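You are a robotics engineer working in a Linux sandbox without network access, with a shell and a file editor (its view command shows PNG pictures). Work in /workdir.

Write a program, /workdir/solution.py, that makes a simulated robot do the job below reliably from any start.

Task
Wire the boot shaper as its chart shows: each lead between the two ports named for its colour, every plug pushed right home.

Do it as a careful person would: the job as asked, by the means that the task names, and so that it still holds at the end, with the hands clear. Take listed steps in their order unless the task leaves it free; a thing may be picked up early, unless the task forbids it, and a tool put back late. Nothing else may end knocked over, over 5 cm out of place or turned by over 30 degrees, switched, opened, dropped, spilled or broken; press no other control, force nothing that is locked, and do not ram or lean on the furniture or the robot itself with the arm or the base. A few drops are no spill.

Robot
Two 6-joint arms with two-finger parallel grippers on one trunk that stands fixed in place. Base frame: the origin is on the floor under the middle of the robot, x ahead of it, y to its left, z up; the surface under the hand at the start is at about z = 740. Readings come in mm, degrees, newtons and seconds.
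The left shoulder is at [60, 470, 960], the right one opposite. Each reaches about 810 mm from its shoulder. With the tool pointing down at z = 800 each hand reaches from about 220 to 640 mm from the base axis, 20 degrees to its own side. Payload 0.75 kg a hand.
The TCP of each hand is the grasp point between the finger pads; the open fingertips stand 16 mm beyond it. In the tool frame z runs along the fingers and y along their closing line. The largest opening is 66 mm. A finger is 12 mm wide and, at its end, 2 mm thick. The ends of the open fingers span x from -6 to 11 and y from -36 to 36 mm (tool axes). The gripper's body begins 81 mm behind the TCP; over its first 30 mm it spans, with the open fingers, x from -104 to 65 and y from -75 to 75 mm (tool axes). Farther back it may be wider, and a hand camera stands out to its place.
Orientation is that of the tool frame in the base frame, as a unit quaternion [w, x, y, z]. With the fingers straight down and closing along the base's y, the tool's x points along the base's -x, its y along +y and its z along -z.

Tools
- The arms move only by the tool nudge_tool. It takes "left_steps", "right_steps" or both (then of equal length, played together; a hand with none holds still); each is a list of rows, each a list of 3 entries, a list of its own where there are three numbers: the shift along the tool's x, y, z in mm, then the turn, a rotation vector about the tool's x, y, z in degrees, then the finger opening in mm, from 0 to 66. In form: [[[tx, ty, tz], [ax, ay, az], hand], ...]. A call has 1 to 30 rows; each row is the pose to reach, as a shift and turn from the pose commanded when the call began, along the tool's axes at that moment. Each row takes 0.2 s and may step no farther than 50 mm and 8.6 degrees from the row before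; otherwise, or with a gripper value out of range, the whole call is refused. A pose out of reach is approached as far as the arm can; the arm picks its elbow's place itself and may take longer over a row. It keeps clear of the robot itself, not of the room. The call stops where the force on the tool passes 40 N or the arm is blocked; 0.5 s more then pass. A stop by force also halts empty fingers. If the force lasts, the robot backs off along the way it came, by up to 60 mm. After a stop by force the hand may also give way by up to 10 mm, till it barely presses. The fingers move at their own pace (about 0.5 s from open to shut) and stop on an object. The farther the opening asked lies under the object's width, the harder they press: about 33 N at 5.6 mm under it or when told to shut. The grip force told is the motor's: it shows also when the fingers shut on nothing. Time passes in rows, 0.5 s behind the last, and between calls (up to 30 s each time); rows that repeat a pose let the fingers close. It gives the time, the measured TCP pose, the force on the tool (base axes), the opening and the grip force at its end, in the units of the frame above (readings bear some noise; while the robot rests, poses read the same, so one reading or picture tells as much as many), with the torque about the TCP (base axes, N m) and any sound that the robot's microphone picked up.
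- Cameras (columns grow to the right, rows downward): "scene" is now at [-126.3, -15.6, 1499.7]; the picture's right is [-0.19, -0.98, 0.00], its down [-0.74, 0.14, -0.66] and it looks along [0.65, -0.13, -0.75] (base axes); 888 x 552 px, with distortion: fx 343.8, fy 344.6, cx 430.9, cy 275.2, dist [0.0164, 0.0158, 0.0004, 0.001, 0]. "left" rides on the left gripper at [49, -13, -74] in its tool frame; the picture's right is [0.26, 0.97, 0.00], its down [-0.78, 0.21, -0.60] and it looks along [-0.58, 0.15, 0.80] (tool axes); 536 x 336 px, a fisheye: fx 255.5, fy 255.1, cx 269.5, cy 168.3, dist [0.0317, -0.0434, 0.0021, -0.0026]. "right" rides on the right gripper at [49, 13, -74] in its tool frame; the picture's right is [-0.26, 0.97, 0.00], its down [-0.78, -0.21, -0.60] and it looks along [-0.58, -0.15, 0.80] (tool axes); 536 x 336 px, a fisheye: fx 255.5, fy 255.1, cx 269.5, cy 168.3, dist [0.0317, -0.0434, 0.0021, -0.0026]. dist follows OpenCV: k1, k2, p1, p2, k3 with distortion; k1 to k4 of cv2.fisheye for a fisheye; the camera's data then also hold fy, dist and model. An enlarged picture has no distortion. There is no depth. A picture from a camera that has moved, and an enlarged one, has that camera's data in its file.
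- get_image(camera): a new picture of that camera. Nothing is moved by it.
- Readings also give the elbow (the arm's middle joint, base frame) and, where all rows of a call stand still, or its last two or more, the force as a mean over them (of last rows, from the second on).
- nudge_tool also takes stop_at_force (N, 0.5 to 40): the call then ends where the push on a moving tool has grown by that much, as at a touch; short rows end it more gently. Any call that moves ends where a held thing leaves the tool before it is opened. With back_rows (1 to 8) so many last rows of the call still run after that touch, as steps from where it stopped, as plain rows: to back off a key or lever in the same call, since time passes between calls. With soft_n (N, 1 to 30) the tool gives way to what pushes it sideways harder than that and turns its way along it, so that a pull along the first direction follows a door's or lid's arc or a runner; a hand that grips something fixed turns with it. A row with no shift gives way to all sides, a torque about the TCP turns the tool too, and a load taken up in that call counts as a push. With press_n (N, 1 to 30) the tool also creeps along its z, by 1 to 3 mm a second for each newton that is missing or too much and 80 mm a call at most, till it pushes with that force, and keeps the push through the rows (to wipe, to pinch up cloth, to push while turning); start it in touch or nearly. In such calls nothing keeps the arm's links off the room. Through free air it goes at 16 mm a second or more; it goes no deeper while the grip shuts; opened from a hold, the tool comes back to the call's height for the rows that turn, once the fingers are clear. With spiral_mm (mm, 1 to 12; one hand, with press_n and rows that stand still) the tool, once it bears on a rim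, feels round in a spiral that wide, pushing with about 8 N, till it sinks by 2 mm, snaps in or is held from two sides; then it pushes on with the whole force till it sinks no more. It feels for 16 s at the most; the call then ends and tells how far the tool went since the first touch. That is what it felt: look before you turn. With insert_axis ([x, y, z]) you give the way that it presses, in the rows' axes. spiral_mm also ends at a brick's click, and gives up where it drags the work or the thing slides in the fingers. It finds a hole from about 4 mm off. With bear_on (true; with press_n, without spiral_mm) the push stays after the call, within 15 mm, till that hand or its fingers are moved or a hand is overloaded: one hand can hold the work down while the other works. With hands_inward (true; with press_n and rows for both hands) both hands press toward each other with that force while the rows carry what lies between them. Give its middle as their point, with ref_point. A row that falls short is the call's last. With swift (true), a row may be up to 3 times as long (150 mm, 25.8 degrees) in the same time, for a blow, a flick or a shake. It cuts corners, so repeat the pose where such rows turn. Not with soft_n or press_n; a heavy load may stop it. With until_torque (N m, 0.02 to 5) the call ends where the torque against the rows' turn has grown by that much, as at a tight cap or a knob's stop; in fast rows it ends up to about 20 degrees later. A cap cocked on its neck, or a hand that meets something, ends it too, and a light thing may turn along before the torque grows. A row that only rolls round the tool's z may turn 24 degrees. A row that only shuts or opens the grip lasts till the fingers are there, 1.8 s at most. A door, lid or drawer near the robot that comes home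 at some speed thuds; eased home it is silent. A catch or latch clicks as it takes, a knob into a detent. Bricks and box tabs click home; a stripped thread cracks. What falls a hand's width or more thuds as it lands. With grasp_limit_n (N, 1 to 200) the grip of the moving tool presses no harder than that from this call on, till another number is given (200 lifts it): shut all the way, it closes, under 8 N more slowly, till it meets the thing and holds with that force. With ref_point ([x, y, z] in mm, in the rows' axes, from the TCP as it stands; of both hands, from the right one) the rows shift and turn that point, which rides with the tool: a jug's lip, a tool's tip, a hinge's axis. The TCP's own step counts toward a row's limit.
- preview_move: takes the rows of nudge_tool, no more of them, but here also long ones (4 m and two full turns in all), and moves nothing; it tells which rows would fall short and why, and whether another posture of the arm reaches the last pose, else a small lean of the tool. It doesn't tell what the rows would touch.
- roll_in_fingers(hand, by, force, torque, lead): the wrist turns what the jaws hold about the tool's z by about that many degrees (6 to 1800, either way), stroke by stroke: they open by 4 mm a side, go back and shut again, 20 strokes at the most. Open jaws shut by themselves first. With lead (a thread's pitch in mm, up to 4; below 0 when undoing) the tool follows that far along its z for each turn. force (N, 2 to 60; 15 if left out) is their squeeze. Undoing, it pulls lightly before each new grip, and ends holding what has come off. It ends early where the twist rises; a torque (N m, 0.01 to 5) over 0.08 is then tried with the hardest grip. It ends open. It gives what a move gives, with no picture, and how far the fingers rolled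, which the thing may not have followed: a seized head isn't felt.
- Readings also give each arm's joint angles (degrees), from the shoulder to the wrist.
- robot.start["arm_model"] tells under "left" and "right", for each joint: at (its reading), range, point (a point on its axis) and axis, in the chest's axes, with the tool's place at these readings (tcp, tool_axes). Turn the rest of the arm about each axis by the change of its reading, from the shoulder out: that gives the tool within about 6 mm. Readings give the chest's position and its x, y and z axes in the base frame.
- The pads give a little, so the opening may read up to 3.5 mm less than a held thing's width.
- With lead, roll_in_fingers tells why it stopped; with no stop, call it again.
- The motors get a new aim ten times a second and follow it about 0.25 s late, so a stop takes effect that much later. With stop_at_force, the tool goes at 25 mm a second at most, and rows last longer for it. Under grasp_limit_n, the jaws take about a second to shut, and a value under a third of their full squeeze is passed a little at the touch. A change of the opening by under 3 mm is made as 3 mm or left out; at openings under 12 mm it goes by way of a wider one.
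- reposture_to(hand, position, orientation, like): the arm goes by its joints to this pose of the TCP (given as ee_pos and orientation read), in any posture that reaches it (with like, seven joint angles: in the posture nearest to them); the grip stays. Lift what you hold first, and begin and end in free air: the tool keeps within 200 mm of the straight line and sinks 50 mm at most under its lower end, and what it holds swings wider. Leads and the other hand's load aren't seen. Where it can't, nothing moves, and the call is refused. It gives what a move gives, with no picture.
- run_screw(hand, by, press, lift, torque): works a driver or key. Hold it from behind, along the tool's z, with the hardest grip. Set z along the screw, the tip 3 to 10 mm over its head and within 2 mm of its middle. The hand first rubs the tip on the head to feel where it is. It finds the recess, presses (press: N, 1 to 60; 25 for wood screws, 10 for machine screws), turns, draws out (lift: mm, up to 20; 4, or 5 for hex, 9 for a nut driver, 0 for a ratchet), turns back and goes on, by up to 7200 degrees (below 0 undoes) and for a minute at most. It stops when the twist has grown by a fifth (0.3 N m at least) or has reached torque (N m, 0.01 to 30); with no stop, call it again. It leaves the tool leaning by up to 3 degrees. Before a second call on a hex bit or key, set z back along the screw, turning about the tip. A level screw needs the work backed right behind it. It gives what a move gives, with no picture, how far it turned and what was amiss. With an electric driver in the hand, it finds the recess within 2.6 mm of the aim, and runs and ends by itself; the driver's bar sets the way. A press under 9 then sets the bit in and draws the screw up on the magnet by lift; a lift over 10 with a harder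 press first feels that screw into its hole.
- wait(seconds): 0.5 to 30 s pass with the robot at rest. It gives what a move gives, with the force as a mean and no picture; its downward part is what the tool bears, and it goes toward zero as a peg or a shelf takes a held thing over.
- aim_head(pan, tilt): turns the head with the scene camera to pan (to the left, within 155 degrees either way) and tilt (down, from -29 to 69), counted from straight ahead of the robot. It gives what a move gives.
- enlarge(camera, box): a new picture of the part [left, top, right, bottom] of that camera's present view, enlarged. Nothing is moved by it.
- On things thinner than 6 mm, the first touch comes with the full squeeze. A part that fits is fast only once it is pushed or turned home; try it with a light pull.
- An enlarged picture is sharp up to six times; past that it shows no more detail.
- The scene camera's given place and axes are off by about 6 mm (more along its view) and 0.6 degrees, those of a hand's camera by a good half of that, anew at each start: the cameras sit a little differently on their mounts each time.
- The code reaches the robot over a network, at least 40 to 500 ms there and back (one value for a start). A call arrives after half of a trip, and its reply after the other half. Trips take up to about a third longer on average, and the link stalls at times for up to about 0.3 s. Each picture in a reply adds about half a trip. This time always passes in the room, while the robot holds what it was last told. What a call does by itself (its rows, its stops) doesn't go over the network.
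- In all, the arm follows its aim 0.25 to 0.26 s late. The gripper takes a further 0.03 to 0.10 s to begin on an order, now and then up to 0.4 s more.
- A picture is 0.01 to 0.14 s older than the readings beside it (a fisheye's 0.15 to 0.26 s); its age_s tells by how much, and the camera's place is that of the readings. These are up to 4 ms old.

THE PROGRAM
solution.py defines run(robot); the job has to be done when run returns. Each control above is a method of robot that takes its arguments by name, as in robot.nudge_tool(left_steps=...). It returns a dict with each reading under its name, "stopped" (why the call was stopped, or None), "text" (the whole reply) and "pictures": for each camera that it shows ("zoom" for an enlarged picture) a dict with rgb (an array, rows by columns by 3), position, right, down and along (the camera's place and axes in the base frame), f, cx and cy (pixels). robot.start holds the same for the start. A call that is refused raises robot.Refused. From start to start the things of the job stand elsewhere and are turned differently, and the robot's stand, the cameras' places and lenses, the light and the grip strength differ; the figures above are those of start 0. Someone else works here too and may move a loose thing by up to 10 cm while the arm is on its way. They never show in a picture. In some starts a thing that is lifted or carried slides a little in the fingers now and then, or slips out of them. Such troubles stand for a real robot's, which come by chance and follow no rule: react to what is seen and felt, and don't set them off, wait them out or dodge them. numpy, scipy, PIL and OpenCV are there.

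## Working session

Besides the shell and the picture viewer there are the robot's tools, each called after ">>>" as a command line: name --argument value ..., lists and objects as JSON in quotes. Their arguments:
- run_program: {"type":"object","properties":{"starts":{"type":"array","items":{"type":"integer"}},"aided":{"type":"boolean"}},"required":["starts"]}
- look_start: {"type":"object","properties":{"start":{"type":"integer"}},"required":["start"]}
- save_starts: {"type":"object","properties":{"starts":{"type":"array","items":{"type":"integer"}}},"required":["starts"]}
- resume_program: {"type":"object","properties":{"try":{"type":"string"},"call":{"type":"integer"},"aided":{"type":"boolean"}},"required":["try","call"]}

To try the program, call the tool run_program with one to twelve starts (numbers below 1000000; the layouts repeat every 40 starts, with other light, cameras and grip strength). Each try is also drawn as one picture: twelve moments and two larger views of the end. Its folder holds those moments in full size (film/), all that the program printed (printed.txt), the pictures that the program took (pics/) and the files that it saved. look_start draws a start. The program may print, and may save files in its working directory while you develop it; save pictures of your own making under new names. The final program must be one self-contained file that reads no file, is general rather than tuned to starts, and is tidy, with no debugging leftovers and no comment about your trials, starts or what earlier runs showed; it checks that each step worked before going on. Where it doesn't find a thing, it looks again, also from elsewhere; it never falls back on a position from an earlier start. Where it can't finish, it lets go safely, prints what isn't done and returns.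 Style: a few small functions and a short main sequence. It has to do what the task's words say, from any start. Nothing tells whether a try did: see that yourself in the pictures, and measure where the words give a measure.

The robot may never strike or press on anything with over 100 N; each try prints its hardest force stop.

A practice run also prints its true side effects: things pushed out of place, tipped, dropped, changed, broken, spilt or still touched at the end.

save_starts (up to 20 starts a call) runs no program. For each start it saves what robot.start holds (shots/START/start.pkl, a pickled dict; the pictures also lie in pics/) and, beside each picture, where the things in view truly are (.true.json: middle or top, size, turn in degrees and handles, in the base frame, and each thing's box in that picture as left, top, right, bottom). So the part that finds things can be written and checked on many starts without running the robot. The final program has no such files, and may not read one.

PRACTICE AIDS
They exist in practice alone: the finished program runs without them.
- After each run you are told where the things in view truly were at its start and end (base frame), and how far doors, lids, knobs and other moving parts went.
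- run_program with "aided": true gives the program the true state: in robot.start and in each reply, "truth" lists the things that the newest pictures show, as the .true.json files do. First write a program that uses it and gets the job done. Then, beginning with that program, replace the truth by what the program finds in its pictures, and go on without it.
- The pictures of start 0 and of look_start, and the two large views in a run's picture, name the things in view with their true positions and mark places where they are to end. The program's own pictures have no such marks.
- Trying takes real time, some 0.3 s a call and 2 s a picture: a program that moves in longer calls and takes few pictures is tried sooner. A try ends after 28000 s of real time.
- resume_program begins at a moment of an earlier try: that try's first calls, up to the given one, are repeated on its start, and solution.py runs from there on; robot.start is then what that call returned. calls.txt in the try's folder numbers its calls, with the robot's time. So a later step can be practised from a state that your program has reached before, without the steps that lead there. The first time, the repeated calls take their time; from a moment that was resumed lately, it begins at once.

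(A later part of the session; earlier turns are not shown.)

```bash
cd /workdir; cat src/60_plan.py src/70_act.py src/90_main.py; cat dev/log.py build.sh
```

```text
# ---------------------------------------------------------------- planning

SLACK = 255.0
BACK = 90.0
PAD = np.array([3.0, 0.0, 9.5])


def cheapest(options):
    return min(options, key=lambda option: option[0], default=(np.inf, None))


class Grasp:
    """A way to take a lying plug: the angle from its pin to the fingers, the hand's yaw about it and its roll."""

    def __init__(self, colour, tilt=55, yaw=0, roll=0):
        self.colour, self.tilt, self.turned = colour, tilt, 180 * (abs(yaw) > 90)
        self.insertable = tilt == 55 and not self.turned and abs(roll) < 20
        width, skew = WIDTH[colour], np.radians(abs(abs(yaw) - self.turned))
        self.opening = width / np.cos(skew) + 12 * np.tan(skew) + 14
        R = about(2, yaw) @ about(0, roll) @ about(1, tilt - 90) @ about(0, 180)
        tips = np.array(list(product((-2, 8), (-width / 2 - 3, width / 2 + 3), (16,)))) @ R.T
        self.tool = Pose((*-(R @ PAD)[:2], -width / 2 - tips[:, 2].min()), R)
        self.points, self.margins = hand_points(self.opening)
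        self.cost = 50 * skew + 1.5 * abs(roll)

    def held(self):
        """The plug's pose in the tool's frame once the fingers have squared it."""
        return Grasp(self.colour, self.tilt, self.turned).tool.inv


@cache
def all_grasps(colour):
    ways = product((72, 55, 90), (0, 180), (0, -15, 15, -30, 30), (0, -15, 15, -30, 30))
    return sorted((Grasp(colour, tilt, (turned + yaw + 180) % 360 - 180, roll) for tilt, turned, yaw, roll in ways), key=lambda g: g.cost)


def strain(hand, tool, back=BACK):
    """The cost of the postures at this tool pose and on the way in along the fingers; infinite out of range."""
    postures = [inverse(hand, tool @ Pose((0, 0, -d))) for d in (0, back)]
    if any(q is None for q in postures) or np.abs(postures[0] - postures[1]).max() > 70:
        return np.inf
    spare = min(np.min([q - JOINT_RANGES[:, 0], JOINT_RANGES[:, 1] - q]) for q in postures)
    return np.inf if spare < 2 else 2 * max(14 - spare, 0)


def grasp_cost(cell, hand, plug, grasp):
    """How awkward this grasp is on a plug that lies so; infinite where it cannot be done."""
    tool = plug @ grasp.tool
    cost = strain(hand, tool)
    if cost == np.inf:
        return cost
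    points = tool(grasp.points)
    room = (cell.room(np.array([points, points - 40 * tool.R[:, 2]]), cell.boxes()) - grasp.margins).min()
    others = [other((x, 0, 0)) for plugs in cell.loose.values() for other in plugs for x in (-8, 8) if np.linalg.norm(other.p - plug.p) > 8]
    crowding = max(14 - np.linalg.norm(points[:, None] - others, axis=2).min(), 0) if others else 0
    failures = sum(np.linalg.norm(tool.p - failed.p) < 25 and np.trace(tool.R.T @ failed.R) > 2.9 for failed in cell.failures)
    if room < 1 or (points[:, 2] - 2 * grasp.margins).min() < BENCH - 9:
        return np.inf
    return cost + grasp.cost + 4 * max(12 - room, 0) + 6 * crowding + 70 * failures


def upright(disc, azimuth, gap=0.0):
    """A plug's pose over a port, its upper face toward a hand that points this way; at gap 0 it is home."""
    return Pose(disc((0, 0, HALF_BODY + gap)), axes(-disc.R[:, 2], -heading(azimuth)))


def stance(cell, hand, port, held):
    """The cost and azimuth of the best way for this hand to put a plug, held so, into the port."""
    (points, margins), boxes, best = hand_points(28.0), cell.boxes(but=port), (np.inf, None)
    for azimuth in range(-130, 131, 5):
        tool = upright(cell.port(port), azimuth) @ held.inv
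        cost = strain(hand, tool, 110.0)
        if cost < np.inf:
            clear = (cell.room(tool(points), boxes) - margins)[points[:, 2] < -10].min()
            q = inverse(hand, tool)
            cost += 3 * max(70 - q[2], 0) + 3 * max(10 - clear, 0) + abs(azimuth) / 5 + (np.inf if clear < -3 else 0)
            best = cheapest([best, (cost, azimuth)])
    return best


def trailing(cell, plug, point):
    """Where a loose plug is dragged when its mate is carried to the point, and the cost of that."""
    way = (plug.p - point) * (1, 1, 0)
    excess = np.linalg.norm(way) - SLACK
    if excess < 0:
        return plug, 0.0
    end = Pose(plug.p - excess * unit(way), axes(way, UP) if excess > 25 else plug.R)
    snags = cell.room(np.linspace(plug.p, end.p, 8)[1:], cell.boxes()).min() < 10
    return end, 0.15 * excess + 70 * snags


class Plan:
    """Weighs what to do next with a lead: put a plug into a port, or first lay it where that can be done."""

    def __init__(self, cell, colour):
        self.cell, self.colour, self.ports = cell, colour, cell.open_ports(colour)
        self.standard = Grasp(colour)
        stances = {(hand, port): stance(cell, hand, port, self.standard.held())[0] for hand in HANDS for port in self.ports}
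        self.stances = {key: cost for key, cost in stances.items() if cost < np.inf}

    def insertions(self, plug, grasps=None):
        """The cost, hand, grasp and port of each way to take this plug straight to a port."""
        grasps = grasps or [grasp for grasp in all_grasps(self.colour) if grasp.insertable]
        takes = {hand: cheapest((grasp_cost(self.cell, hand, plug, grasp), grasp) for grasp in grasps) for hand, _ in self.stances}
        return [(cost + takes[hand][0], hand, takes[hand][1], port) for (hand, port), cost in self.stances.items() if takes[hand][0] < np.inf]

    def grasps(self, plug):
        """Any workable grasps, the plainest first."""
        for grasp, hand in product(all_grasps(self.colour), HANDS):
            cost = grasp_cost(self.cell, hand, plug, grasp)
            if cost < np.inf:
                yield cost, hand, grasp

    def outlook(self, mate, port):
        """The cost that is left with the mate once the other plug is in this port."""
        if mate is None:
            return 0.0
        end, cost = trailing(self.cell, mate, self.cell.port(port).p)
        direct = cheapest(way for way in self.insertions(end) if way[3] != port)[0]
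        if direct < 100:
            return cost + direct
        return cost + 100 + min((cost for cost, _, _ in islice(self.grasps(end), 4)), default=400)

    def places(self, plug, mate):
        """Poses on the free bench to which a plug could be moved, each with its cost, the cheapest first."""
        cell, places = self.cell, []
        anchors = [cell.port(name).p for name in CHART[self.colour] if name in cell.standing]
        others = [other.p for plugs in cell.loose.values() for other in plugs if other is not plug]
        for x, y in product(np.arange(275, cell.rig.p[0] - 60, 25), cell.rig.p[1] + np.arange(-480, 481, 30)):
            point = np.array([x, y, BENCH + WIDTH[self.colour] / 2])
            if cell.room(point, cell.boxes()) < 40 or any(np.linalg.norm(point - anchor) > SLACK for anchor in anchors):
                continue
            cost = 0.05 * np.linalg.norm(point - plug.p) + sum(1.5 * max(70 - np.linalg.norm(point - other), 0) for other in others)
            tail = anchors[0] if anchors else plug((-150, 0, 0))
            if mate is not None:
                end, drag = trailing(cell, mate, point)
                cost, tail = cost + drag + min(trailing(cell, end, cell.port(port).p)[1] for port in self.ports), end.p
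            for yaw in range(0, 360, 20):
                pose = Pose(point, about(2, yaw))
                places.append((cost + 0.003 * angle(pose.R[:, 0], point - tail) ** 2 + 0.1 * angle(pose.R[:, 0], plug.R[:, 0]), pose))
        return sorted(places, key=lambda place: place[0])

    def relocation(self, plug, mate, limit):
        """The best move of this plug to where it can be taken for a port, if one costs less than limit."""
        takes, best = sorted(islice(self.grasps(plug), 60), key=lambda take: take[0]), (limit, None)
        kinds = {}
        for cost, hand, grasp in takes:
            kinds.setdefault((hand, grasp.tilt, grasp.turned), (cost, hand, grasp, Grasp(self.colour, grasp.tilt, grasp.turned)))
        for cost, place in self.places(plug, mate) if takes else ():
            if 105 + cost + takes[0][0] + min(self.stances.values()) > best[0]:
                break
            cost += 105 + cheapest(self.insertions(place, [self.standard]))[0]
            for take, hand, grasp, square in kinds.values() if cost < best[0] else ():
                total = cost + take + grasp_cost(self.cell, hand, place, square)
                if total < best[0]:
                    best = total, (hand, plug, grasp, place)
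        return best

    def best(self):
        """The hand, the plug, the grasp and where the plug is to go: a port's name or a pose on the bench."""
        plugs, best = self.cell.loose[self.colour], (np.inf, None)
        pairs = [(plug, next((other for other in plugs if other is not plug), None)) for plug in plugs]
        for plug, mate in pairs:
            for cost, hand, grasp, port in self.insertions(plug):
                best = cheapest([best, (cost + self.outlook(mate, port), (hand, plug, grasp, port))])
        for plug, mate in pairs if self.stances else ():
            extra = 0 if mate is None else 60
            cost, move = self.relocation(plug, mate, best[0] - extra)
            if move:
                best = cost + extra, move
        if best[1] is None:
            raise Trouble("no plug of it is within reach")
        return best[1]


# ---------------------------------------------------------------- handling a plug

PUSHES = [(force, (0, 0)) for force in (12, 18, 22, 25, 28, 31)] + [(31, sway) for sway in ((5, 0), (-5, 0), (0, 5), (0, -5))]


def sight(arm, colour, guess):
    """The lying plug's pose as the hand's camera shows it round about guess; None if it is not there."""
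    view, shape = arm.look(), plug_shape(colour)
    guesses = [guess.shifted(depth * unit(guess.p - view.pose.p)) @ Pose(R=about(2, yaw)) for depth in (-8, 0, 8) for yaw in range(-18, 19, 6)]
    fits = [fit(view, shape, start, (3, 2, 4, 2, 4, 4), arm.fingers()) for start in seek(view, shape, guesses, arm.fingers())[:3]]
    pose, shares = max(fits, key=lambda found: found[1] @ (2, 1, 1))
    return pose if shares @ (2, 1, 1) > 2.2 else None


def in_hand(arm, view, colour, held, spread):
    """The held plug's pose in the tool's frame."""
    pose, _ = fit(view, plug_shape(colour), arm.pose @ held, spread, arm.fingers())
    return arm.pose.inv @ pose


def pick(cell, arm, plug, grasp):
    """Takes the plug, closing in on it under the hand's camera; returns its pose in the tool's frame."""
    colour, seen, arm.opening = grasp.colour, plug, grasp.opening
    cell.failures.append(plug @ grasp.tool)
    cell.travel(arm, plug @ grasp.tool @ Pose((0, 0, -BACK)))
    for back in (25, 4):
        seen = sight(arm, colour, seen)
        if seen is None:
            cell.misses.append((colour, plug.p))
            raise Trouble("the plug is not where it was seen")
        if np.linalg.norm((seen.p - plug.p)[:2]) > 40 or angle(seen.R[:, 0], plug.R[:, 0]) > 30:
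            raise Trouble("the plug has moved")
        tool = level(seen) @ grasp.tool
        arm.glide((tool @ Pose((0, 0, -back))).shifted(6 * UP), step=15)
    arm.glide(tool, step=5, free=False)
    arm.push(tool, -4 * UP)
    arm.relax()
    arm.grip(0)
    if abs(arm.gap - (WIDTH[colour] - 1)) > 1.8:
        raise Trouble(f"the fingers closed to {arm.gap} mm")
    cell.failures.pop()
    arm.glide(arm.pose @ Pose((0, 0, -20)).shifted(arm.pose.R.T @ UP * 25))
    return in_hand(arm, arm.look(), colour, grasp.held(), (3, 0.7, 2, 1, 4, 1))


def let_go(arm, colour):
    """Opens the fingers and draws them off along their length."""
    arm.grip(WIDTH[colour] + 13)
    arm.glide(arm.pose @ Pose((0, 0, -55)), step=12, free=False)


def lay_down(cell, arm, colour, held, place):
    tool = place @ held.inv
    cell.travel(arm, tool.shifted(45 * UP), load=held((HALF_BODY + PIN[colour], 0, 0)))
    arm.glide(tool.shifted(22 * UP))
    arm.glide(tool.shifted(-14 * UP), step=5, free=False, stop_at_force=7)
    let_go(arm, colour)


def find_port(cell, arm, view, port):
    """The port's disc in the hand's picture, told from its neighbours by their pattern."""
    names = [port] + [name for name in PORTS if name != port and name not in cell.standing]
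    rig, contrasts = match_rig(view, cell.rig, (12, 12, 10, 1.5, 1.5, 2), names)
    return rig @ Pose((*PORTS[port], DECK))


def sight_disc(arm, view, colour, held, guess, spread):
    hiding = arm.fingers() + [(arm.pose @ held)(part) for part, _ in plug_shape(colour)]
    disc, shares = fit(view, DISC, guess, (spread, spread, spread, 2.5, 2.5, 0.1), hiding)
    if shares[0] < 0.4:
        raise Trouble("the port is not to be seen")
    return disc


def face_gap(arm, held, disc):
    return disc.inv(arm.pose(held.p))[2] - HALF_BODY


def push_home(arm, held, disc, azimuth):
    """Pushes the plug down its hole, harder and harder and at last with a wiggle. True if it is heard to snap home."""
    for force, sway in PUSHES:
        pose = upright(disc, azimuth, face_gap(arm, held, disc) - 1) @ held.inv
        arm.push(pose, np.r_[sway, 0] - force * disc.R[:, 2])
        if "snap" in arm.reply["text"]:
            break
    snapped = "snap" in arm.reply["text"]
    arm.relax()
    return snapped


def insert(cell, arm, colour, held, port):
    """Brings the pin over the port under the hand's camera, feels it into the hole and pushes it home."""
    azimuth, tip = stance(cell, arm.hand, port, held)[1], (HALF_BODY + PIN[colour], 0, 0)
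    if azimuth is None:
        raise Trouble("it lies askew in the fingers")
    cell.travel(arm, upright(cell.port(port), azimuth) @ held.inv @ Pose((0, 25, -110)), load=held(tip))
    if arm.gap < WIDTH[colour] - 3:
        raise Trouble("it slipped out of the fingers")
    view = arm.look((110, 0, 430, 260))
    held = in_hand(arm, view, colour, held, (2, 0.7, 2, 1, 4, 1))
    disc = sight_disc(arm, view, colour, held, find_port(cell, arm, view, port), 4)
    for height, back in ((14, 10), (4, 0), (3, 0), (3, 0)):
        arm.glide((upright(disc, azimuth, PIN[colour] + height) @ held.inv).shifted(-back * heading(azimuth)), step=20 if back else 5)
        view = arm.look()
        held = in_hand(arm, view, colour, held, (1.2, 0.7, 1.2, 1, 2.5, 1))
        disc = sight_disc(arm, view, colour, held, disc, 3)
        if np.linalg.norm(disc.inv(arm.pose(held(tip)))[:2]) < 1.8:
            break
    arm.command([arm.aim], press_n=8, spiral_mm=4, insert_axis=held.R[:, 0].tolist())
    arm.aim, snapped = arm.joints, "snap" in arm.reply["text"]
    if face_gap(arm, held, disc) > PIN[colour] - 4:
        raise Trouble("the pin did not find the hole")
    for _ in range(2):
        if not snapped:
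            snapped = push_home(arm, held, disc, azimuth)
            held = in_hand(arm, arm.look(), colour, held, (2, 0.7, 2, 1, 4, 1))
    cell.standing[port] = colour
    if snapped:
        cell.home.add(port)
    let_go(arm, colour)


# ---------------------------------------------------------------- the job

def move_plug(cell, colour):
    """Looks over the bench and takes one of the lead's loose plugs a step on."""
    cell.survey()
    if not cell.loose[colour]:
        cell.search(colour)
    hand, plug, grasp, goal = Plan(cell, colour).best()
    arm = cell.arms[hand]
    try:
        held = pick(cell, arm, plug, grasp)
        if isinstance(goal, str):
            insert(cell, arm, colour, held, goal)
        else:
            lay_down(cell, arm, colour, held, goal)
    except Trouble:
        if arm.opening == 0 and arm.gap > 8 and arm.pose.p[2] > plug.p[2] + 25:
            lay_down(cell, arm, colour, grasp.held(), plug)
        else:
            let_go(arm, colour)
        raise


def wire(cell, colour, attempts=6):
    for _ in range(attempts):
        if cell.open_ports(colour):
            try:
                move_plug(cell, colour)
            except (Trouble, cell.robot.Refused) as trouble:
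                print(f"{colour} lead: {trouble}")


def run(robot):
    cell = Cell(robot)
    for arm in cell.arms.values():
        cell.park(arm)
        arm.calibrate()
    cell.find_rig()
    for colour in ("red", "green", "blue", "yellow", "black"):
        wire(cell, colour)
    for arm in cell.arms.values():
        cell.park(arm)
    for colour, ports in CHART.items():
        for port in ports:
            if port not in cell.home:
                print(f"Not done: the {colour} lead is not home in {port}.")


# ================= dev logging (monkeypatches; not part of the final program)
import pickle, time as _time, traceback
np.set_printoptions(precision=1,suppress=True,linewidth=250)
_L=open('log.txt','w',buffering=1); _S={'n':0,'t':0,'truth':None,'fits':[],'col':''}
def log(*a): print(f"{_S['t']:6.1f}",*a,file=_L)
def _f(p):
    if p is None: return 'None'
    return f"({p.p[0]:.0f},{p.p[1]:.0f},{p.p[2]:.0f} y{np.degrees(np.arctan2(p.R[1,0],p.R[0,0])):.0f} p{np.degrees(np.arcsin(p.R[2,0])):.0f})"
def _tr(col):
    return ' '.join(f"{np.array(x['centre']).astype(int).tolist()}t{x.get('tilt')}" for x in (_S['truth'] or []) if x['name']==col+' plug')
class _Spy:
    def __init__(s,r): s._r=r
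    def __getattr__(s,k):
        v=getattr(s._r,k)
        if k in('start','Refused') or not callable(v): return v
        def call(**kw):
            r=v(**kw); _S['t']=r.get('t',_S['t'])
            if r.get('pictures') and 'truth' in r: _S['truth']=r['truth']
            ex=[l for l in r['text'].split('\n') if not l.startswith(('t:','left_','right_','chest','head','left joints','right joints','stops so far'))]
            if ex and k not in('enlarge','get_image'): log('     !',' | '.join(ex).replace('; the commanded pose now lies on the row\'s line, as far along as the tool got','').replace('it sank and bears again, or is held from two sides','sank').replace('tool went since the first touch','went').replace('the force on the tool','F').replace('; the commanded pose is now the measured one','').replace('(the readings are from after the stop)','')[:260])
            return r
        return call
def _save(view,tag,items):
    _S['n']+=1; name=f"v{_S['n']:03d}_{_S['col']}_{tag}"
    im=(255*(view.rgb[...,::-1]/255)**.7).astype(np.uint8).copy()
    for shape,pose,hid,col in items:
        for q in view.project(pose(outline(view,shape,pose,hid)[0]))[::2]: cv2.circle(im,(int(q[0]*16),int(q[1]*16)),14,col,-1,cv2.LINE_AA,4)
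    cv2.imwrite(name+'.jpg',im)
    d=dict(view.__dict__); d['pose']=(view.pose.p,view.pose.R); d['rgb']=cv2.imencode('.png',view.rgb.astype(np.uint8))[1]
    pickle.dump((d,[(g.p,g.R,sp,h,r.p,r.R,sh) for _,g,sp,h,r,sh in _S['fits']]),open(name+'.vw','wb'))
    return name[:4]
_fit=fit
def fit(view,shape,guess,spread,hiding=(),**k):
    r=_fit(view,shape,guess,spread,hiding,**k); _S['view']=view; _S['fits'].append((shape,guess,spread,hiding,r[0],r[1])); return r
def _wrap(owner,name,after=None,before=None):
    f=owner[name] if isinstance(owner,dict) else getattr(owner,name)
    def g(*a,**k):
        if before: before(*a,**k)
        r=f(*a,**k)
        if after: after(r,*a,**k)
        return r
    if isinstance(owner,dict): owner[name]=g
    else: setattr(owner,name,g)
_G=globals(); _clear=lambda *a,**k:_S['fits'].clear()
def _a_sight(r,arm,colour,guess,*a,**k):
    sh,g,sp,h,p,s=max(_S['fits'],key=lambda f:f[5]@(2,1,1))
    log('   sight',_save(_S['view'],'sight',[(sh,p,h,(255,255,0) if r else (0,0,255))]),_f(p),'d',p.p-guess.p,np.round(s*100).astype(int))
_wrap(_G,'sight',_a_sight,_clear)
def _a_inhand(r,arm,view,colour,held,spread):
    sh,g,sp,h,p,s=_S['fits'][-1]; d=Grasp(colour).held().inv@r
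    _S['held']=(sh,p,h,(255,255,0)); log('   held',_save(view,'held',[_S['held']]),d.p,turn_vector(d.R),np.round(s*100).astype(int),'gap',arm.gap)
_wrap(_G,'in_hand',_a_inhand,_clear)
_sd=sight_disc
def sight_disc(arm,view,colour,held,guess,spread):
    _S['fits'].clear()
    try: return _sd(arm,view,colour,held,guess,spread)
    finally:
        sh,g,sp,h,p,s=_S['fits'][-1]; _S['disc']=p; P=arm.pose@held
        log('   disc',_save(view,'disc',[(sh,p,h,(0,0,255)),_S['held']]),p.p,'d',p.p-guess.p,np.round(s*100).astype(int),'tip',_S['disc'].inv(P([14+PIN[colour],0,0])),'lean',-(p.inv@P).R[:2,0]*57.3,'n',p.R[:2,2]*57.3)
def _a_push(r,arm,pose,force):
    e=arm.pose.p-pose.p
    if np.linalg.norm(force)>8: log('    push',np.round(force).astype(int),'err',e,'rot',turn_vector(arm.pose.R@pose.R.T),'F',arm.reply[arm.hand+'_contact_force'],'gap %.1f'%face_gap(arm,_S['h'],_S['disc']))
    else: log('    touch',arm.pose.p,'err',e)
_wrap(Arm,'push',_a_push)
def _b_home(arm,held,disc,az):
    _S['h']=held; P=disc.inv@arm.pose@held; log('  HOME az',az,'face',P([14,0,0]),'lean',-P.R[:2,0]*57.3,'q',arm.joints.astype(int),_tr(_S['col']))
_wrap(_G,'push_home',None,_b_home)
_wrap(_G,'find_port',lambda r,cell,arm,view,port:log('   port',port,'off',r.p-cell.port(port).p))
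_wrap(Arm,'calibrate',lambda r,a:log('calib',a.hand,a.camera_error,_save(_S['view'],'cal',[(finger_shape(a.gap),a.pose@Pose(a.camera_error),(),(255,255,0))]),np.round(max(f[5].sum() for f in _S['fits']),2)),_clear)
def _a_follow(r,a,route,*x,**k):
    g=forward(a.hand,route[-1]); e=a.pose.p-g.p
    if np.linalg.norm(e)>(6 if len(route)<8 else 12) or 'stop_at_force' in k: log('     move',len(route),a.pose.p,'err',e,'rot',turn_vector(a.pose.R@g.R.T),'sag',a.sag,'' if k.get('free',True) else 'touch')
_wrap(Arm,'follow',_a_follow)
_wrap(Arm,'grip',lambda r,a,o:log('     grip',round(o),'->',a.gap,a.pose.p))
def _a_survey(r,c):
    _S['fits'].clear(); n=_save(c.view,'scene',[(plug_shape(k),p,(),(255,0,255)) for k in c.loose for p in c.loose[k]])
    log('SURVEY',n,_S['col'],' '.join(_f(p) for p in c.loose[_S['col']]),'| true',_tr(_S['col']))
_wrap(Cell,'survey',_a_survey)
def _a_best(r,P):
    h,p,g,goal=r; log('PLAN',h,_f(p),f"t{g.tilt}/{g.turned} c{g.cost:.0f} ->",goal if isinstance(goal,str) else _f(goal))
_wrap(Plan,'best',_a_best)
_wrap(_G,'insert',lambda r,cell,arm,col,held,port:log('INSERTED',port,port in cell.home,'true',_tr(col)))
_mp=move_plug
def move_plug(cell,colour):
    _S['col']=colour
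    for a in cell.arms.values(): cell.park(a)
    st={k:v for k,v in cell.__dict__.items() if k in('standing','home','frame','misses')}
    pickle.dump((st,(cell.rig.p,cell.rig.R),{h:(a.sag,a.camera_error,a.opening) for h,a in cell.arms.items()}),open(f"state_{_S['t']:.1f}.pkl",'wb'))
    try: _mp(cell,colour)
    except Exception as e:
        log('TROUBLE',repr(e)[:200])
        if not isinstance(e,Trouble): log(traceback.format_exc())
        raise
_run=run
def run(robot):
    t0=_time.time(); _run(_Spy(robot)); log('END real',int(_time.time()-t0))
#!/bin/bash
# ./build.sh        -> clean solution.py ;  ./build.sh log [extra files] -> with dev logging
cd /workdir
if [ "$1" = log ]; then shift; cat src/*.py dev/log.py "$@" > solution.py; else cat src/*.py > solution.py; fi
python -c "import ast;ast.parse(open('solution.py').read())" && wc -l solution.py
```

View /workdir/start0/pics/000_scene.png

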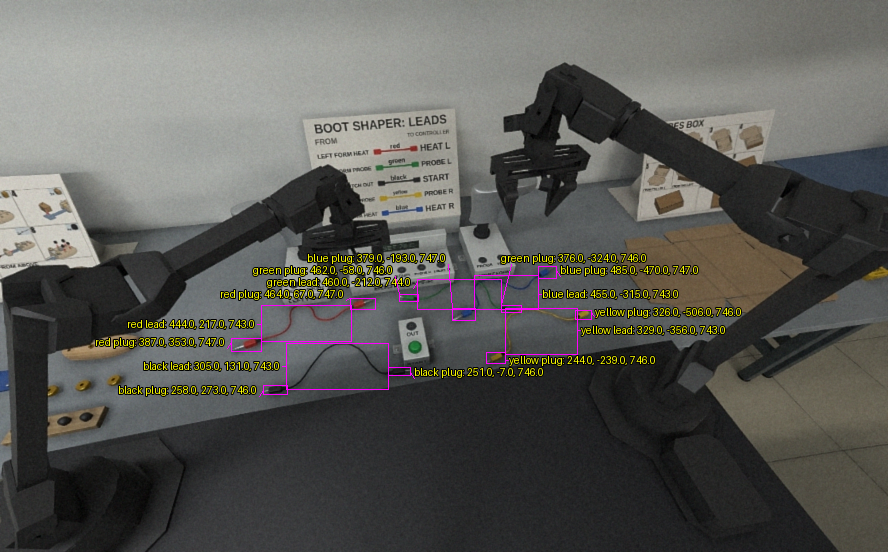

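```bash
cd /workdir; python dev/sum.py runs/018_start0 runs/018_start7 | cut -c1-260; cat dev/sum.py dev/viz.py dev/seg.sh dev/scenes.py dev/cat.py; ls runs/018_start7 | head -30
```

```text
== runs/018_start0
15 v003 red L (394,339 y90) t55/0 c0 -> LEFTF HEAT [40N] [40N] NOT HOME
129 v017 red R (483,61 y-132) t55/180 c49 -> (425,30 y-100) !! the fingers closed to 0.0 mm
170 v020 red L (469,69 y-132) t72/180 c22 -> (375,120 y-120)
214 v024 red L (373,113 y-138) t55/0 c13 -> HEAT L OK
282 v035 gre R (373,-332 y-102) t55/0 c0 -> PROBE L OK
347 v046 gre !! no plug of it is within reach
347 v047 gre !! no plug of it is within reach
347 v048 gre !! no plug of it is within reach
347 v049 gre !! no plug of it is within reach
347 v050 gre !! no plug of it is within reach
347 v051 blu R (477,-472 y-60) t55/0 c0 -> RIGHTF HEAT [40N] [40N] [40N] [40N] [40N] [40N] NOT HOME
473 v063 blu R (486,-227 y168) t55/180 c0 -> (375,-270 y120)
521 v067 blu R (380,-290 y126) t55/0 c0 -> HEAT R OK
584 v078 yel R (319,-516 y-72) t55/0 c0 -> RIGHTF PROBE [40N] [40N] [40N] NOT HOME
694 v090 yel R (354,-241 y150) t55/0 c26 -> PROBE R NOT HOME
787 v102 bla L (256,264 y90) t55/180 c26 -> (425,30 y80)
833 v106 bla L (469,107 y54) t72/0 c22 -> (400,120 y40)
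878 v110 bla L (402,127 y78) t72/180 c0 -> (425,30 y80)
925 v114 bla R (440,44 y72) t72/0 c0 -> (425,0 y80) !! the fingers closed to 2.5 mm
967 v117 bla L (455,49 y72) t90/0 c22 -> (400,60 y100)
1012 v121 bla L (397,55 y102) t72/180 c0 -> (400,60 y100)
1060.1 END real 1319
== runs/018_start7
13 v003 red L (580,545 y66) t55/0 c0 -> LEFTF HEAT OK
79 v014 red L (484,264 y-138) t55/0 c49 -> HEAT L !! the pin did not find the hole
157 v026 red L (496,280 y-150) t72/180 c0 -> (400,261 y-140)
198 v030 red L (460,276 y174) t72/0 c0 -> (375,321 y180)
236 v034 red L (408,334 y162) t55/0 c26 -> HEAT L OK
293 v045 gre R (354,-277 y-90) t72/0 c0 -> (400,-69 y-40)
336 v049 gre L (417,-80 y-78) t55/0 c26 -> LEFTF PROBE OK
401 v060 gre L (488,113 y-150) t90/180 c0 -> (400,201 y-140)
444 v064 gre L (411,208 y-168) t55/0 c26 -> PROBE L OK
506 v075 blu L (533,85 y78) t90/180 c22 -> (375,21 y100)
552 v079 blu R (539,-201 y-48) t55/0 c13 -> HEAT R !! the fingers closed to 16.2 mm
587 v082 blu R (536,-204 y-48) t55/0 c22 -> HEAT R OK
653 v093 blu R (384,49 y174) t90/0 c45 -> (375,-39 y120) !! the fingers closed to 17.7 mm
684 v096 blu R (385,49 y174) t90/180 c45 -> (375,-39 y120) !! the fingers closed to 17.7 mm
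722 v099 blu R (388,49 y174) t72/180 c36 -> (400,-99 y140)
767 v103 yel R (387,-368 y-72) t55/0 c0 -> RIGHTF PROBE OK
830 v114 yel R (427,-61 y156) t55/180 c0 -> (475,-9 y-100)
881 v118 yel L (516,-2 y-12) t55/0 c0 -> PROBE R !! the fingers closed to 15.9 mm
919 v121 yel L (508,-3 y0) t55/0 c36 -> PROBE R OK
984 v134 bla L (344,402 y114) t55/0 c0 -> START SWITCH OUT OK
1039 v145 bla R (492,-9 y54) t55/0 c13 -> (425,-9 y0) !! the plug has moved
1062 v147 bla R (492,-9 y54) t55/0 c22 -> (425,-9 y0) !! the plug has moved
1090 v150 bla R (492,-9 y54) t55/0 c26 -> (425,-9 y0) !! the plug has moved
1118 v152 bla L (492,-9 y54) t72/180 c36 -> (475,321 y60) !! the plug is not where it was seen
1145 v155 bla L (487,24 y-102) t55/0 c49 -> START [40N] !! the fingers closed to 2.1 mm
1179.5 END real 1441
import sys,re
for d in sys.argv[1:]:
    print('==',d); cur=''
    for l in open(d+'/log.txt'):
        l=l.strip(); m=re.match(r'([\d.]+)\s+(\S+) ?(.*)',l)
        if not m: continue
        t,k,r=m.groups()
        if k=='SURVEY':
            if cur: print(cur)
            p=r.split(); cur=f"{float(t):.0f} {p[0]} {p[1][:3]}"; sv=re.sub(r' p-?0','',r.split('|')[0].split(' ',2)[2])
        elif k=='PLAN': cur+=' '+re.sub(r',74\d|,75\d| p-?0','',r).replace('left','L').replace('right','R').replace(' FORM','F')
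        elif k=='INSERTED': cur+=' OK' if 'True' in r else ' NOT HOME'
        elif k=='TROUBLE': cur+=' !! '+r[9:-2][:50]
        elif k=='!' and 'passed its limit' in r: cur+=' [40N]'
        elif k=='END': cur+='\n'+l
    print(cur)
import glob,pickle,json
for _f in sorted(glob.glob('/workdir/src/[1-8]*.py')): exec(compile(open(_f).read(),_f,'exec'))
np.set_printoptions(precision=2,suppress=True,linewidth=170)
def loadv(f):
    if f.endswith('.pkl'): return View(list(pickle.load(open(f,'rb'))['pictures'].values())[0])
    p=json.load(open(f[:-4]+'.json')); p['rgb']=cv2.imread(f)[...,::-1]; return View(p)
def draw(v,items,scale=2,gamma=.6,im=None):
    if im is None: im=cv2.resize((255*(v.rgb[...,::-1]/255)**gamma).astype(np.uint8),None,fx=scale,fy=scale,interpolation=cv2.INTER_CUBIC)
    for shape,pose,hid,col in items:
        P,n,k=outline(v,shape,pose,hid)
        for q in (v.project(pose(P))+.5)*scale-.5: cv2.circle(im,(int(q[0]*16),int(q[1]*16)),16,col,-1,cv2.LINE_AA,4)
    return im
def grid(ims,n,out,H=None):
    if H: ims=[cv2.resize(i,(int(i.shape[1]*H/i.shape[0]),H),interpolation=cv2.INTER_AREA) for i in ims]
    h=max(i.shape[0] for i in ims); ims=[np.pad(i,((0,h-i.shape[0]),(0,0),(0,0))) for i in ims]
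    rows=[np.hstack(ims[i:i+n]) for i in range(0,len(ims),n)]; W=max(r.shape[1] for r in rows)
    cv2.imwrite(out,np.vstack([np.pad(r,((0,0),(0,W-r.shape[1]),(0,0))) for r in rows]))
def tool(r,h):
    q=r[h+'_orientation']; return Pose(r[h+'_ee_pos'],Rotation.from_quat([q[1],q[2],q[3],q[0]]).as_matrix())
def loadw(f):
    v=View.__new__(View); v.__dict__=pickle.load(open(f,'rb')); v.pose=Pose(*v.pose); return v
def loadr(f):
    d,fits=pickle.load(open(glob.glob(f+'*.vw')[0],'rb')); v=View.__new__(View); v.__dict__=d; v.pose=Pose(*v.pose); v.rgb=cv2.imdecode(v.rgb,1).astype(np.float32)
    return v,[(Pose(a,b),sp,h,Pose(c,e),sh) for a,b,sp,h,c,e,sh in fits]
#!/bin/bash
# seg.sh run t0 t1 [grep]
awk -v a=$2 -v b=$3 '$1>=a && $1<=b' runs/$1/log.txt | sed 's/  */ /g; s/\[ /[/g; s/ \]/]/g; s/\. / /g; s/\.\]/]/g' | grep -E "${4:-.}" | cut -c1-190
# scenes.py out run v1 v2 ... : cropped scene pictures (raw, thin marks)
exec(open('dev/viz.py').read())
import sys
ims=[];run=None
for a in sys.argv[2:]:
    if '_' in a: run=a; continue
    f=glob.glob(f'runs/{run}/v{int(a):03d}*.jpg')[0]; v,_=loadr(f'runs/{run}/v{int(a):03d}')
    im=(255*(v.rgb[...,::-1]/255)**.8).astype(np.uint8); j=cv2.imread(f); m=(j[...,0]>200)&(j[...,2]>200)&(j[...,1]<90); im[m]=(im[m]*.6+np.array([255,0,255])*.4)
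    top=int(v.project([[720,0,740]])[0,1]); bot=int(v.project([[190,0,740]])[0,1]); im=im[max(top,0):bot+10,60:-60].copy()
    cv2.putText(im,f'{run[9:]} {a}',(5,18),0,.6,(255,0,255),1); ims.append(im)
grid(ims,2,sys.argv[1],290)
import sys,cv2,numpy as np
out=sys.argv[1]; n=int(sys.argv[2]); H=int(sys.argv[3]); fs=sys.argv[4:]
ims=[]
for f in fs:
    im=cv2.imread(f); im=cv2.resize(im,(int(im.shape[1]*H/im.shape[0]),H),interpolation=cv2.INTER_AREA if im.shape[0]>H else cv2.INTER_CUBIC)
    cv2.putText(im,f.split('/')[-1][:-4],(5,18),0,.55,(255,0,255),1); ims.append(im)
rows=[np.hstack(ims[i:i+n]) for i in range(0,len(ims),n)]
W=max(r.shape[1] for r in rows)
cv2.imwrite(out,np.vstack([np.pad(r,((0,0),(0,W-r.shape[1]),(0,0))) for r in rows]))
calls.txt
film
film.png
log.txt
pics
printed.txt
solution.py
state_1039.1.pkl
state_1061.9.pkl
state_1089.6.pkl
state_1117.5.pkl
state_1145.2.pkl
state_12.6.pkl
state_157.4.pkl
state_197.8.pkl
state_235.6.pkl
state_292.6.pkl
state_335.5.pkl
state_401.4.pkl
state_444.1.pkl
state_506.2.pkl
state_552.5.pkl
state_587.1.pkl
state_652.7.pkl
state_683.7.pkl
state_722.0.pkl
state_767.1.pkl
state_78.7.pkl
state_829.6.pkl
state_881.2.pkl
```

```bash
cd /workdir; dev/seg.sh 018_start0 15 129; echo ......; dev/seg.sh 018_start0 620 787
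```

```text
 24.9 sight v004 (400,340,749 y102 p1) d [5.7 0.8 1.3] [100 67 100]
 28.1 sight v005 (397,341,749 y101 p0) d [-2.4 1.1 -0] [100 99 100]
 34.3 touch [398.4 333.1 756.3] err [-0.5 -0 0.7]
 37.6 grip 0 -> 14.0 [398.2 332.9 757.3]
 39.5 held v006 [-1.5 -1.8 -1.3] [-1.4 1.9 0.6] [93 95 100] gap 14.0
 49.3 held v007 [-0.3 -0.7 -2.4] [-1.6 -2.4 -0.1] [95 94 100] gap 13.8
 49.3 port LEFT FORM HEAT off [2.7 -10.4 2.3]
 49.3 disc v008 [534.5 223.3 788.3] d [-2.6 0.2 3] [100] tip [-89.1 35.1 34.7] lean [5.4 1.1] n [-1.5 -1.5]
 53.1 held v009 [-0.5 -0.6 -2.1] [-1.7 -2.8 -0] [86 99 100] gap 13.8
 53.1 disc v010 [531.1 226.4 789.5] d [-3.4 3.1 1.2] [100] tip [-9.7 -2.5 10.8] lean [0.7 -0] n [-1.5 -1.8]
 55.8 held v011 [-0.1 -0.6 -2.3] [-1.6 -2.1 -0.1] [90 99 100] gap 13.8
 55.8 disc v012 [530.4 226.6 788.8] d [-0.7 0.3 -0.7] [100] tip [2.1 0.8 2.6] lean [-0.8 -0.2] n [-1.4 -1.8]
 58.2 held v013 [-0.5 -0.7 -2.1] [-1.5 -2.1 -0.1] [82 98 100] gap 13.8
 58.2 disc v014 [530.6 226.9 789.1] d [0.2 0.2 0.3] [100] tip [0.3 0.1 2.3] lean [0 -0] n [-1.4 -1.9]
 77.9 ! the left went: [-0.5, 0.4, -4.1]
 77.9 HOME az 0 face [5.2 -6.2 25.4] lean [-3.9 3.4] q [-39 32 114 124 39 -151] [528, 240, 822]t1 [482, 63, 751]t76
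 79.7 push [0 0 -12] err [1.2 -1.6 -1.3] rot [-0.4 -0.1 -0.1] F [0.0, -5.5, 18.7] gap 23.1
 81.2 push [0 1 -18] err [1.4 -2 0.7] rot [-0.6 0.2 -0.3] F [1.9, -10.3, 27.4] gap 22.7
 82.7 push [1 1 -22] err [1.3 -2.1 0.9] rot [-0.8 0.2 -0.2] F [1.2, -9.0, 32.9] gap 22.6
 84.3 push [1 1 -25] err [1.3 -1.8 1] rot [-0.8 0.2 -0.1] F [0.2, -5.4, 35.9] gap 22.6
 85.8 push [1 1 -28] err [0.8 -1 0] rot [-0.7 0.6 0.2] F [-0.8, -5.6, 35.5] gap 21.5
 87.3 ! stopped in row 3 (left hand): F passed its limit at 40 N 
 87.3 push [1 1 -31] err [1 -1.7 0.5] rot [-0.7 0.4 -0.1] F [0.1, 1.2, -0.2] gap 21.0
 89.4 push [6 1 -31] err [1.3 -2.1 0.2] rot [-1.3 0.3 -0.2] F [2.7, -7.2, 28.5] gap 20.2
 90.9 push [-4 1 -31] err [0.3 -2.5 0.7] rot [-0.7 0.3 -0.5] F [7.6, -2.7, 28.7] gap 19.9
 92.5 push [1 6 -31] err [0.4 -1.2 0.4] rot [-0.8 0.4 -0.2] F [1.5, -5.5, 29.3] gap 19.3
 94.2 push [1 -4 -31] err [-0.2 -2.9 0.7] rot [-0.7 0.4 -0.5] F [3.5, 3.8, 28.4] gap 19.0
 95.9 held v015 [0.4 -1.5 -3.1] [-2.1 -0.4 1.2] [36 69 22] gap 13.8
 95.9 HOME az 0 face [1.5 -3.5 20.5] lean [-1.4 2.3] q [-39 31 113 115 35 -141] [528, 237, 821]t6 [480, 61, 750]t78
 98.6 push [0 0 -12] err [-0.8 -0.6 -1.7] rot [-0.4 0.3 -0.3] F [0.9, -0.2, 8.4] gap 17.8
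 100.2 push [0 1 -18] err [-0.4 -0.6 0.7] rot [-0.6 0.3 -0.3] F [-0.3, -3.0, 16.9] gap 17.5
 101.7 push [1 1 -22] err [0 -0.5 0.8] rot [-0.6 0.3 -0.4] F [-4.1, 1.3, 20.5] gap 17.2
 103.2 push [1 1 -25] err [-0 -0.4 1] rot [-0.9 0.4 -0.1] F [-5.5, 4.6, 25.3] gap 17.2
 104.8 push [1 1 -28] err [0.1 -0.4 1] rot [-0.7 0.3 -0.1] F [-5.1, 4.4, 28.4] gap 17.1
 106.3 push [1 1 -31] err [0.3 -0.4 0.9] rot [-0.7 0.3 -0.1] F [-1.4, 3.8, 30.4] gap 16.9
 107.9 push [6 1 -31] err [1.2 0.3 0.3] rot [-1 0.3 0] F [0.4, -0.9, 28.4] gap 16.1
 109.4 push [-4 1 -31] err [0.6 -0.3 0.8] rot [-0.9 0.4 -0.1] F [7.0, 1.9, 28.9] gap 15.8
 111.0 push [1 6 -31] err [-5 8.5 -20.8] rot [0.3 3.1 1.2] F [4.4, -4.8, 17.2] gap -6.7
 112.5 ! stopped in row 4 (left hand): F passed its limit at 41 N 
 112.5 push [1 -4 -31] err [-2.4 3.9 1.5] rot [-0.3 0.9 0.3] F [1.7, -0.5, -0.8] gap -6.4
 114.1 held v016 [0.8 -1.7 -1.5] [-2.1 -3.8 1.2] [3 8 59] gap 4.8
 116.7 grip 28 -> 27.8 [518.2 228.4 806.9]
 119.1 move 5 [476.1 226.7 850.5] err [3.3 -1.9 12.6] rot [-1.4 -0.8 0.4] sag [0.1 -1.5 -0.5 0.3 -0.1 -0.2] touch
 119.1 INSERTED LEFT FORM HEAT False true [531, 245, 818]t18 [479, 61, 750]t77
 128.7 SURVEY v017 red (483,61,748 y-132 p0) | true [537, 252, 796]t75 [475, 60, 748]t81
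 128.7 PLAN right (483,61,748 y-132 p0) t55/180 c49 -> (425,30,748 y-100 p0)
......
 622.6 held v084 [-0.1 0.1 -1.6] [-0 1.6 1.4] [100 99 100] gap 11.2
 622.6 disc v085 [517.2 -330 779.7] d [-4.5 -4.7 4.2] [96] tip [-6 4.8 7.3] lean [1 0.6] n [1.4 -2.1]
 625.2 held v086 [0.1 0.3 -1.3] [0.1 1.7 1.5] [100 99 100] gap 11.2
 625.2 disc v087 [516.5 -330.4 779.8] d [-0.6 -0.4 0.1] [97] tip [0.6 1 3.6] lean [-0.2 -0.1] n [1.5 -2.1]
 644.5 ! the right went: [-3.2, -0.2, -2.4]
 644.5 HOME az 0 face [0.9 -0.2 -0.4] lean [-4.6 -0.5] q [25 29 128 -147 37 171] [351, -235, 749]t90 [529, -339, 815]t1
 646.2 push [0 0 -12] err [-5.2 -0.5 -3.3] rot [-0.5 0.1 0.2] F [-2.2, -0.4, 22.0] gap -4.8
 647.8 push [0 1 -18] err [-4.8 -0.6 0.6] rot [-0.1 0.2 0.3] F [-4.0, 0.0, 35.8] gap -5.3
 649.3 ! stopped in row 3 (right hand): F passed its limit at 40 N 
 649.3 push [-1 1 -22] err [-4.7 -1.1 2.6] rot [-0 0 0.1] F [-4.5, -1.4, 5.2] gap -3.8
 651.2 push [-1 1 -25] err [-4.1 -0.8 -0.5] rot [0.2 0.3 0.1] F [-16.8, -7.1, 33.9] gap -5.4
 652.6 ! stopped in row 3 (right hand): F passed its limit at 40 N 
 652.6 push [-1 1 -28] err [-3.3 -1 1.4] rot [0.2 0.2 -0.1] F [-4.4, -1.0, 3.3] gap -5.0
 654.8 push [-1 1 -31] err [-3.4 -0.7 -0.2] rot [0.1 0.2 0.1] F [-3.9, -5.0, 32.9] gap -6.4
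 656.3 push [4 1 -31] err [-2.7 -1 0.6] rot [0.1 0.2 0.1] F [-5.3, -3.9, 33.9] gap -6.8
 657.9 push [-6 1 -31] err [-2.7 -0.8 0.8] rot [0 0.2 0.2] F [0.6, -3.0, 37.6] gap -7.1
 659.4 push [-1 6 -31] err [-2.6 -0.5 1.2] rot [-0.1 0.2 0.3] F [-7.5, -10.1, 35.3] gap -7.0
 661.0 ! stopped in row 4 (right hand): F passed its limit at 40 N 
 661.0 push [-1 -4 -31] err [-2.4 -0.9 2.4] rot [-0 0 0.1] F [-5.0, -0.4, 3.6] gap -5.7
 662.5 held v088 [-5.2 0 -1.3] [-0 12.6 1.2] [100 14 100] gap 11.2
 662.5 HOME az 0 face [0.7 -0.7 0.4] lean [-10.7 -1] q [24 28 127 -146 30 168] [354, -231, 746]t90 [526, -340, 798]t10
 665.2 push [0 0 -12] err [1.3 1 1.5] rot [-0.1 -0.9 0.3] F [-3.7, -1.8, 13.1] gap 0.8
 667.0 push [0 1 -18] err [1.6 1.3 0.9] rot [-0.2 -0.5 0.2] F [0.5, -1.6, 16.8] gap 0.7
 668.5 push [-1 1 -22] err [1.5 1.3 0.7] rot [-0.2 -0.5 0.4] F [0.0, -3.0, 19.6] gap 0.5
 670.1 push [-1 1 -25] err [1.5 1.3 0.7] rot [-0.3 -0.6 0.5] F [0.4, -3.8, 23.9] gap 0.3
 671.6 push [-1 1 -28] err [1.5 1.3 0.8] rot [-0.2 -0.5 0.4] F [3.8, -2.7, 27.4] gap 0.2
 673.1 push [-1 1 -31] err [1.6 1.4 0.9] rot [-0.3 -0.6 0.5] F [-1.2, -4.3, 28.6] gap 0.2
 674.7 push [4 1 -31] err [1.8 1.3 1] rot [-0.3 -0.4 0.5] F [-5.8, -2.5, 28.1] gap 0.3
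 676.2 push [-6 1 -31] err [1.7 1.7 0.5] rot [-0.2 -0.4 0.6] F [6.5, -2.9, 29.5] gap -0.1
 677.7 push [-1 6 -31] err [1.7 1.9 1.2] rot [-0.4 -0.4 0.7] F [-0.3, -6.5, 28.5] gap 0.1
 679.5 push [-1 -4 -31] err [1.5 1.4 0.9] rot [-0.5 -0.3 0.7] F [1.0, 2.0, 25.3] gap -0.0
 681.2 held v089 [-5.7 0 -0.8] [-0.1 13.9 0.7] [100 29 100] gap 11.2
 683.7 grip 25 -> 25.2 [511.8 -329.2 802.2]
 686.0 move 5 [478.7 -332.4 851.4] err [3.7 -0.5 8.4] rot [0.6 -1.5 -0.3] sag [-0 -1.2 -0.2 -0.2 0.5 0.2] touch
 686.0 INSERTED RIGHT FORM PROBE False true [354, -231, 746]t90 [530, -340, 797]t0
 694.1 SURVEY v090 yellow (354,-241,746 y150 p0) | true [354, -231, 746]t90 [526, -336, 798]t15
 694.1 PLAN right (354,-241,746 y150 p0) t55/0 c26 -> PROBE R
 700.9 sight v091 (357,-236,741 y142 p-11) d [3.4 5 -5.3] [100 56 98]
 704.4 sight v092 (354,-234,741 y142 p-14) d [-3.3 2 0.3] [100 93 97]
 710.5 touch [356.3 -242.1 748.6] err [-0.8 -0.8 -0.7]
 714.0 grip 0 -> 11.2 [356.5 -241.7 749]
 715.9 held v093 [1.5 0.6 -0.4] [-0.2 5.5 -1.4] [88 60 100] gap 11.2
 723.2 held v094 [1.4 -0.2 -0.7] [-0.5 3.9 -1.2] [100 96 100] gap 11.2
 723.2 port PROBE R off [-5.7 27.2 1]
 723.2 disc v095 [525.4 -87.8 783.6] d [-1.6 1 -0.4] [100] tip [-80.6 -1.6 51.5] lean [2.6 2.8] n [-0.3 -2.5]
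 726.5 held v096 [1.9 -0.1 -0.3] [-1.3 4.5 -1.1] [100 98 100] gap 11.2
 726.5 disc v097 [522.3 -90.6 784] d [-3.2 -2.8 0.4] [100] tip [-7.9 1.7 10.7] lean [-0.4 0.8] n [-0.2 -2.9]
 729.2 held v098 [1.6 -0.2 -0.3] [-1.8 4.8 -0.9] [100 95 86] gap 11.2
 729.2 disc v099 [522 -91 784.3] d [-0.2 -0.4 0.3] [100] tip [-0.4 1 3.8] lean [-0.4 -0] n [-0.2 -2.9]
 736.9 ! the right went: [0.1, -1.1, -6.7] | stopped in row 3 (right hand): sank
 736.9 HOME az 0 face [1.3 0.1 5.3] lean [-1.9 -1] q [51 44 87 -78 38 115] [532, -105, 815]t2 [527, -333, 799]t22
 738.6 push [0 1 -12] err [1.8 -0.1 1.2] rot [0.4 -0.2 0.3] F [-4.2, -9.4, 11.9] gap 5.5
 740.2 push [0 1 -18] err [1.9 -0 0.8] rot [0.4 -0.2 0.2] F [0.8, -3.8, 17.3] gap 5.3
 741.7 push [0 1 -22] err [1.9 0.2 0.7] rot [0.3 -0.2 0.3] F [-2.3, -7.4, 21.9] gap 5.0
 743.2 push [0 1 -25] err [1.8 0.5 0.8] rot [0.2 -0 0.2] F [-4.2, -11.3, 25.1] gap 4.8
 744.8 push [0 1 -28] err [1.8 0.4 0.6] rot [0.1 -0 0.1] F [-1.8, -6.4, 27.4] gap 4.4
 746.3 push [0 2 -31] err [1.6 0.4 0.5] rot [0.3 -0 0.1] F [1.1, -3.1, 29.1] gap 3.9
 747.9 push [5 2 -31] err [1 -0 -2.6] rot [0.1 0.2 0.3] F [-4.4, -2.2, 29.9] gap 0.3
 749.6 push [-5 2 -31] err [0.3 0.6 0.8] rot [0.1 0.2 0.2] F [-1.1, -7.3, 33.0] gap 0.1
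 751.1 push [0 7 -31] err [0.3 0.7 1] rot [0.1 0.1 0.3] F [-2.9, -10.2, 33.1] gap -0.0
 752.9 push [0 -3 -31] err [0.3 0 -0.2] rot [0.3 0.2 0] F [-3.6, 1.4, 32.2] gap -1.3
 754.8 held v100 [-0.5 0.1 -0.1] [-1.9 6.7 0.6] [97 29 98] gap 11.2
 754.8 HOME az 0 face [0.7 -0.8 2.3] lean [-1.8 1] q [51 44 85 -73 38 110] [532, -106, 800]t1 [527, -333, 799]t22
 757.5 push [0 1 -12] err [1 -0.5 0.8] rot [-0.4 -0.5 0.2] F [-4.3, -1.6, 13.8] gap 2.2
 759.0 push [0 1 -18] err [1.2 -0.5 0.7] rot [-0.4 0 0.2] F [-10.1, -12.3, 20.8] gap 1.9
 760.5 push [0 1 -22] err [1.3 -0.4 0.7] rot [-0.3 -0.1 0.1] F [-7.7, -4.6, 26.7] gap 1.6
 762.1 push [0 1 -25] err [1.4 -0.3 0.8] rot [-0.3 -0.1 0.2] F [-9.9, -10.9, 28.4] gap 1.4
 763.6 push [0 1 -28] err [1.3 -0.4 0.6] rot [-0.3 -0.2 0.2] F [-6.3, -8.7, 31.1] gap 1.1
 765.1 push [0 2 -31] err [0.9 -0.5 0.8] rot [-0.2 -0.2 0.2] F [-6.9, -6.6, 34.2] gap 0.9
 766.7 push [5 2 -31] err [1.3 -0.7 0.2] rot [-0.1 -0 0.2] F [-12.4, -9.7, 34.8] gap 0.0
 768.4 push [-5 2 -31] err [1.2 -0.2 0.7] rot [-0.1 -0 0.2] F [-2.5, -10.1, 35.5] gap -0.3
 770.0 push [0 7 -31] err [1.1 -0.2 0.9] rot [-0.2 -0.1 0.2] F [-9.4, -16.9, 34.9] gap -0.4
 772.2 push [0 -3 -31] err [1.1 -1.4 2.1] rot [-0.1 -0.1 -0.3] F [-1.5, 12.2, 3.1] gap 0.8
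 774.1 held v101 [-1 -0.4 0.6] [-2.1 11.1 -1.4] [6 53 46] gap 11.2
 776.7 grip 25 -> 25.2 [535.6 -87.5 871.4]
 779.4 move 5 [503.3 -88.5 976.9] err [12.3 1 73.4] rot [3.9 -6.2 -0.5] sag [-0 -1.3 -0.6 -0.2 0.1 0] touch
 779.4 INSERTED PROBE R False true [552, -102, 860]t8 [527, -333, 799]t22
 786.1 move 24 [295.9 -450.2 1073.2] err [-4.1 -10.2 33.2] rot [4 -7.7 -0.6] sag [2.5 2.5 0.2 -2.5 0.4 2.5] 
```

```bash
cd /workdir; ls runs/018_start0/v0{0,1}*.jpg; python dev/cat.py tmp/a.png 3 400 runs/018_start0/v00{4,5,7,9}*.jpg runs/018_start0/v01{3,5}*.jpg
```

```text
runs/018_start0/v001__cal.jpg
runs/018_start0/v002__cal.jpg
runs/018_start0/v003_red_scene.jpg
runs/018_start0/v004_red_sight.jpg
runs/018_start0/v005_red_sight.jpg
runs/018_start0/v006_red_held.jpg
runs/018_start0/v007_red_held.jpg
runs/018_start0/v008_red_disc.jpg
runs/018_start0/v009_red_held.jpg
runs/018_start0/v010_red_disc.jpg
runs/018_start0/v011_red_held.jpg
runs/018_start0/v012_red_disc.jpg
runs/018_start0/v013_red_held.jpg
runs/018_start0/v014_red_disc.jpg
runs/018_start0/v015_red_held.jpg
runs/018_start0/v016_red_held.jpg
runs/018_start0/v017_red_scene.jpg
runs/018_start0/v018_red_sight.jpg
runs/018_start0/v019_red_sight.jpg
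```

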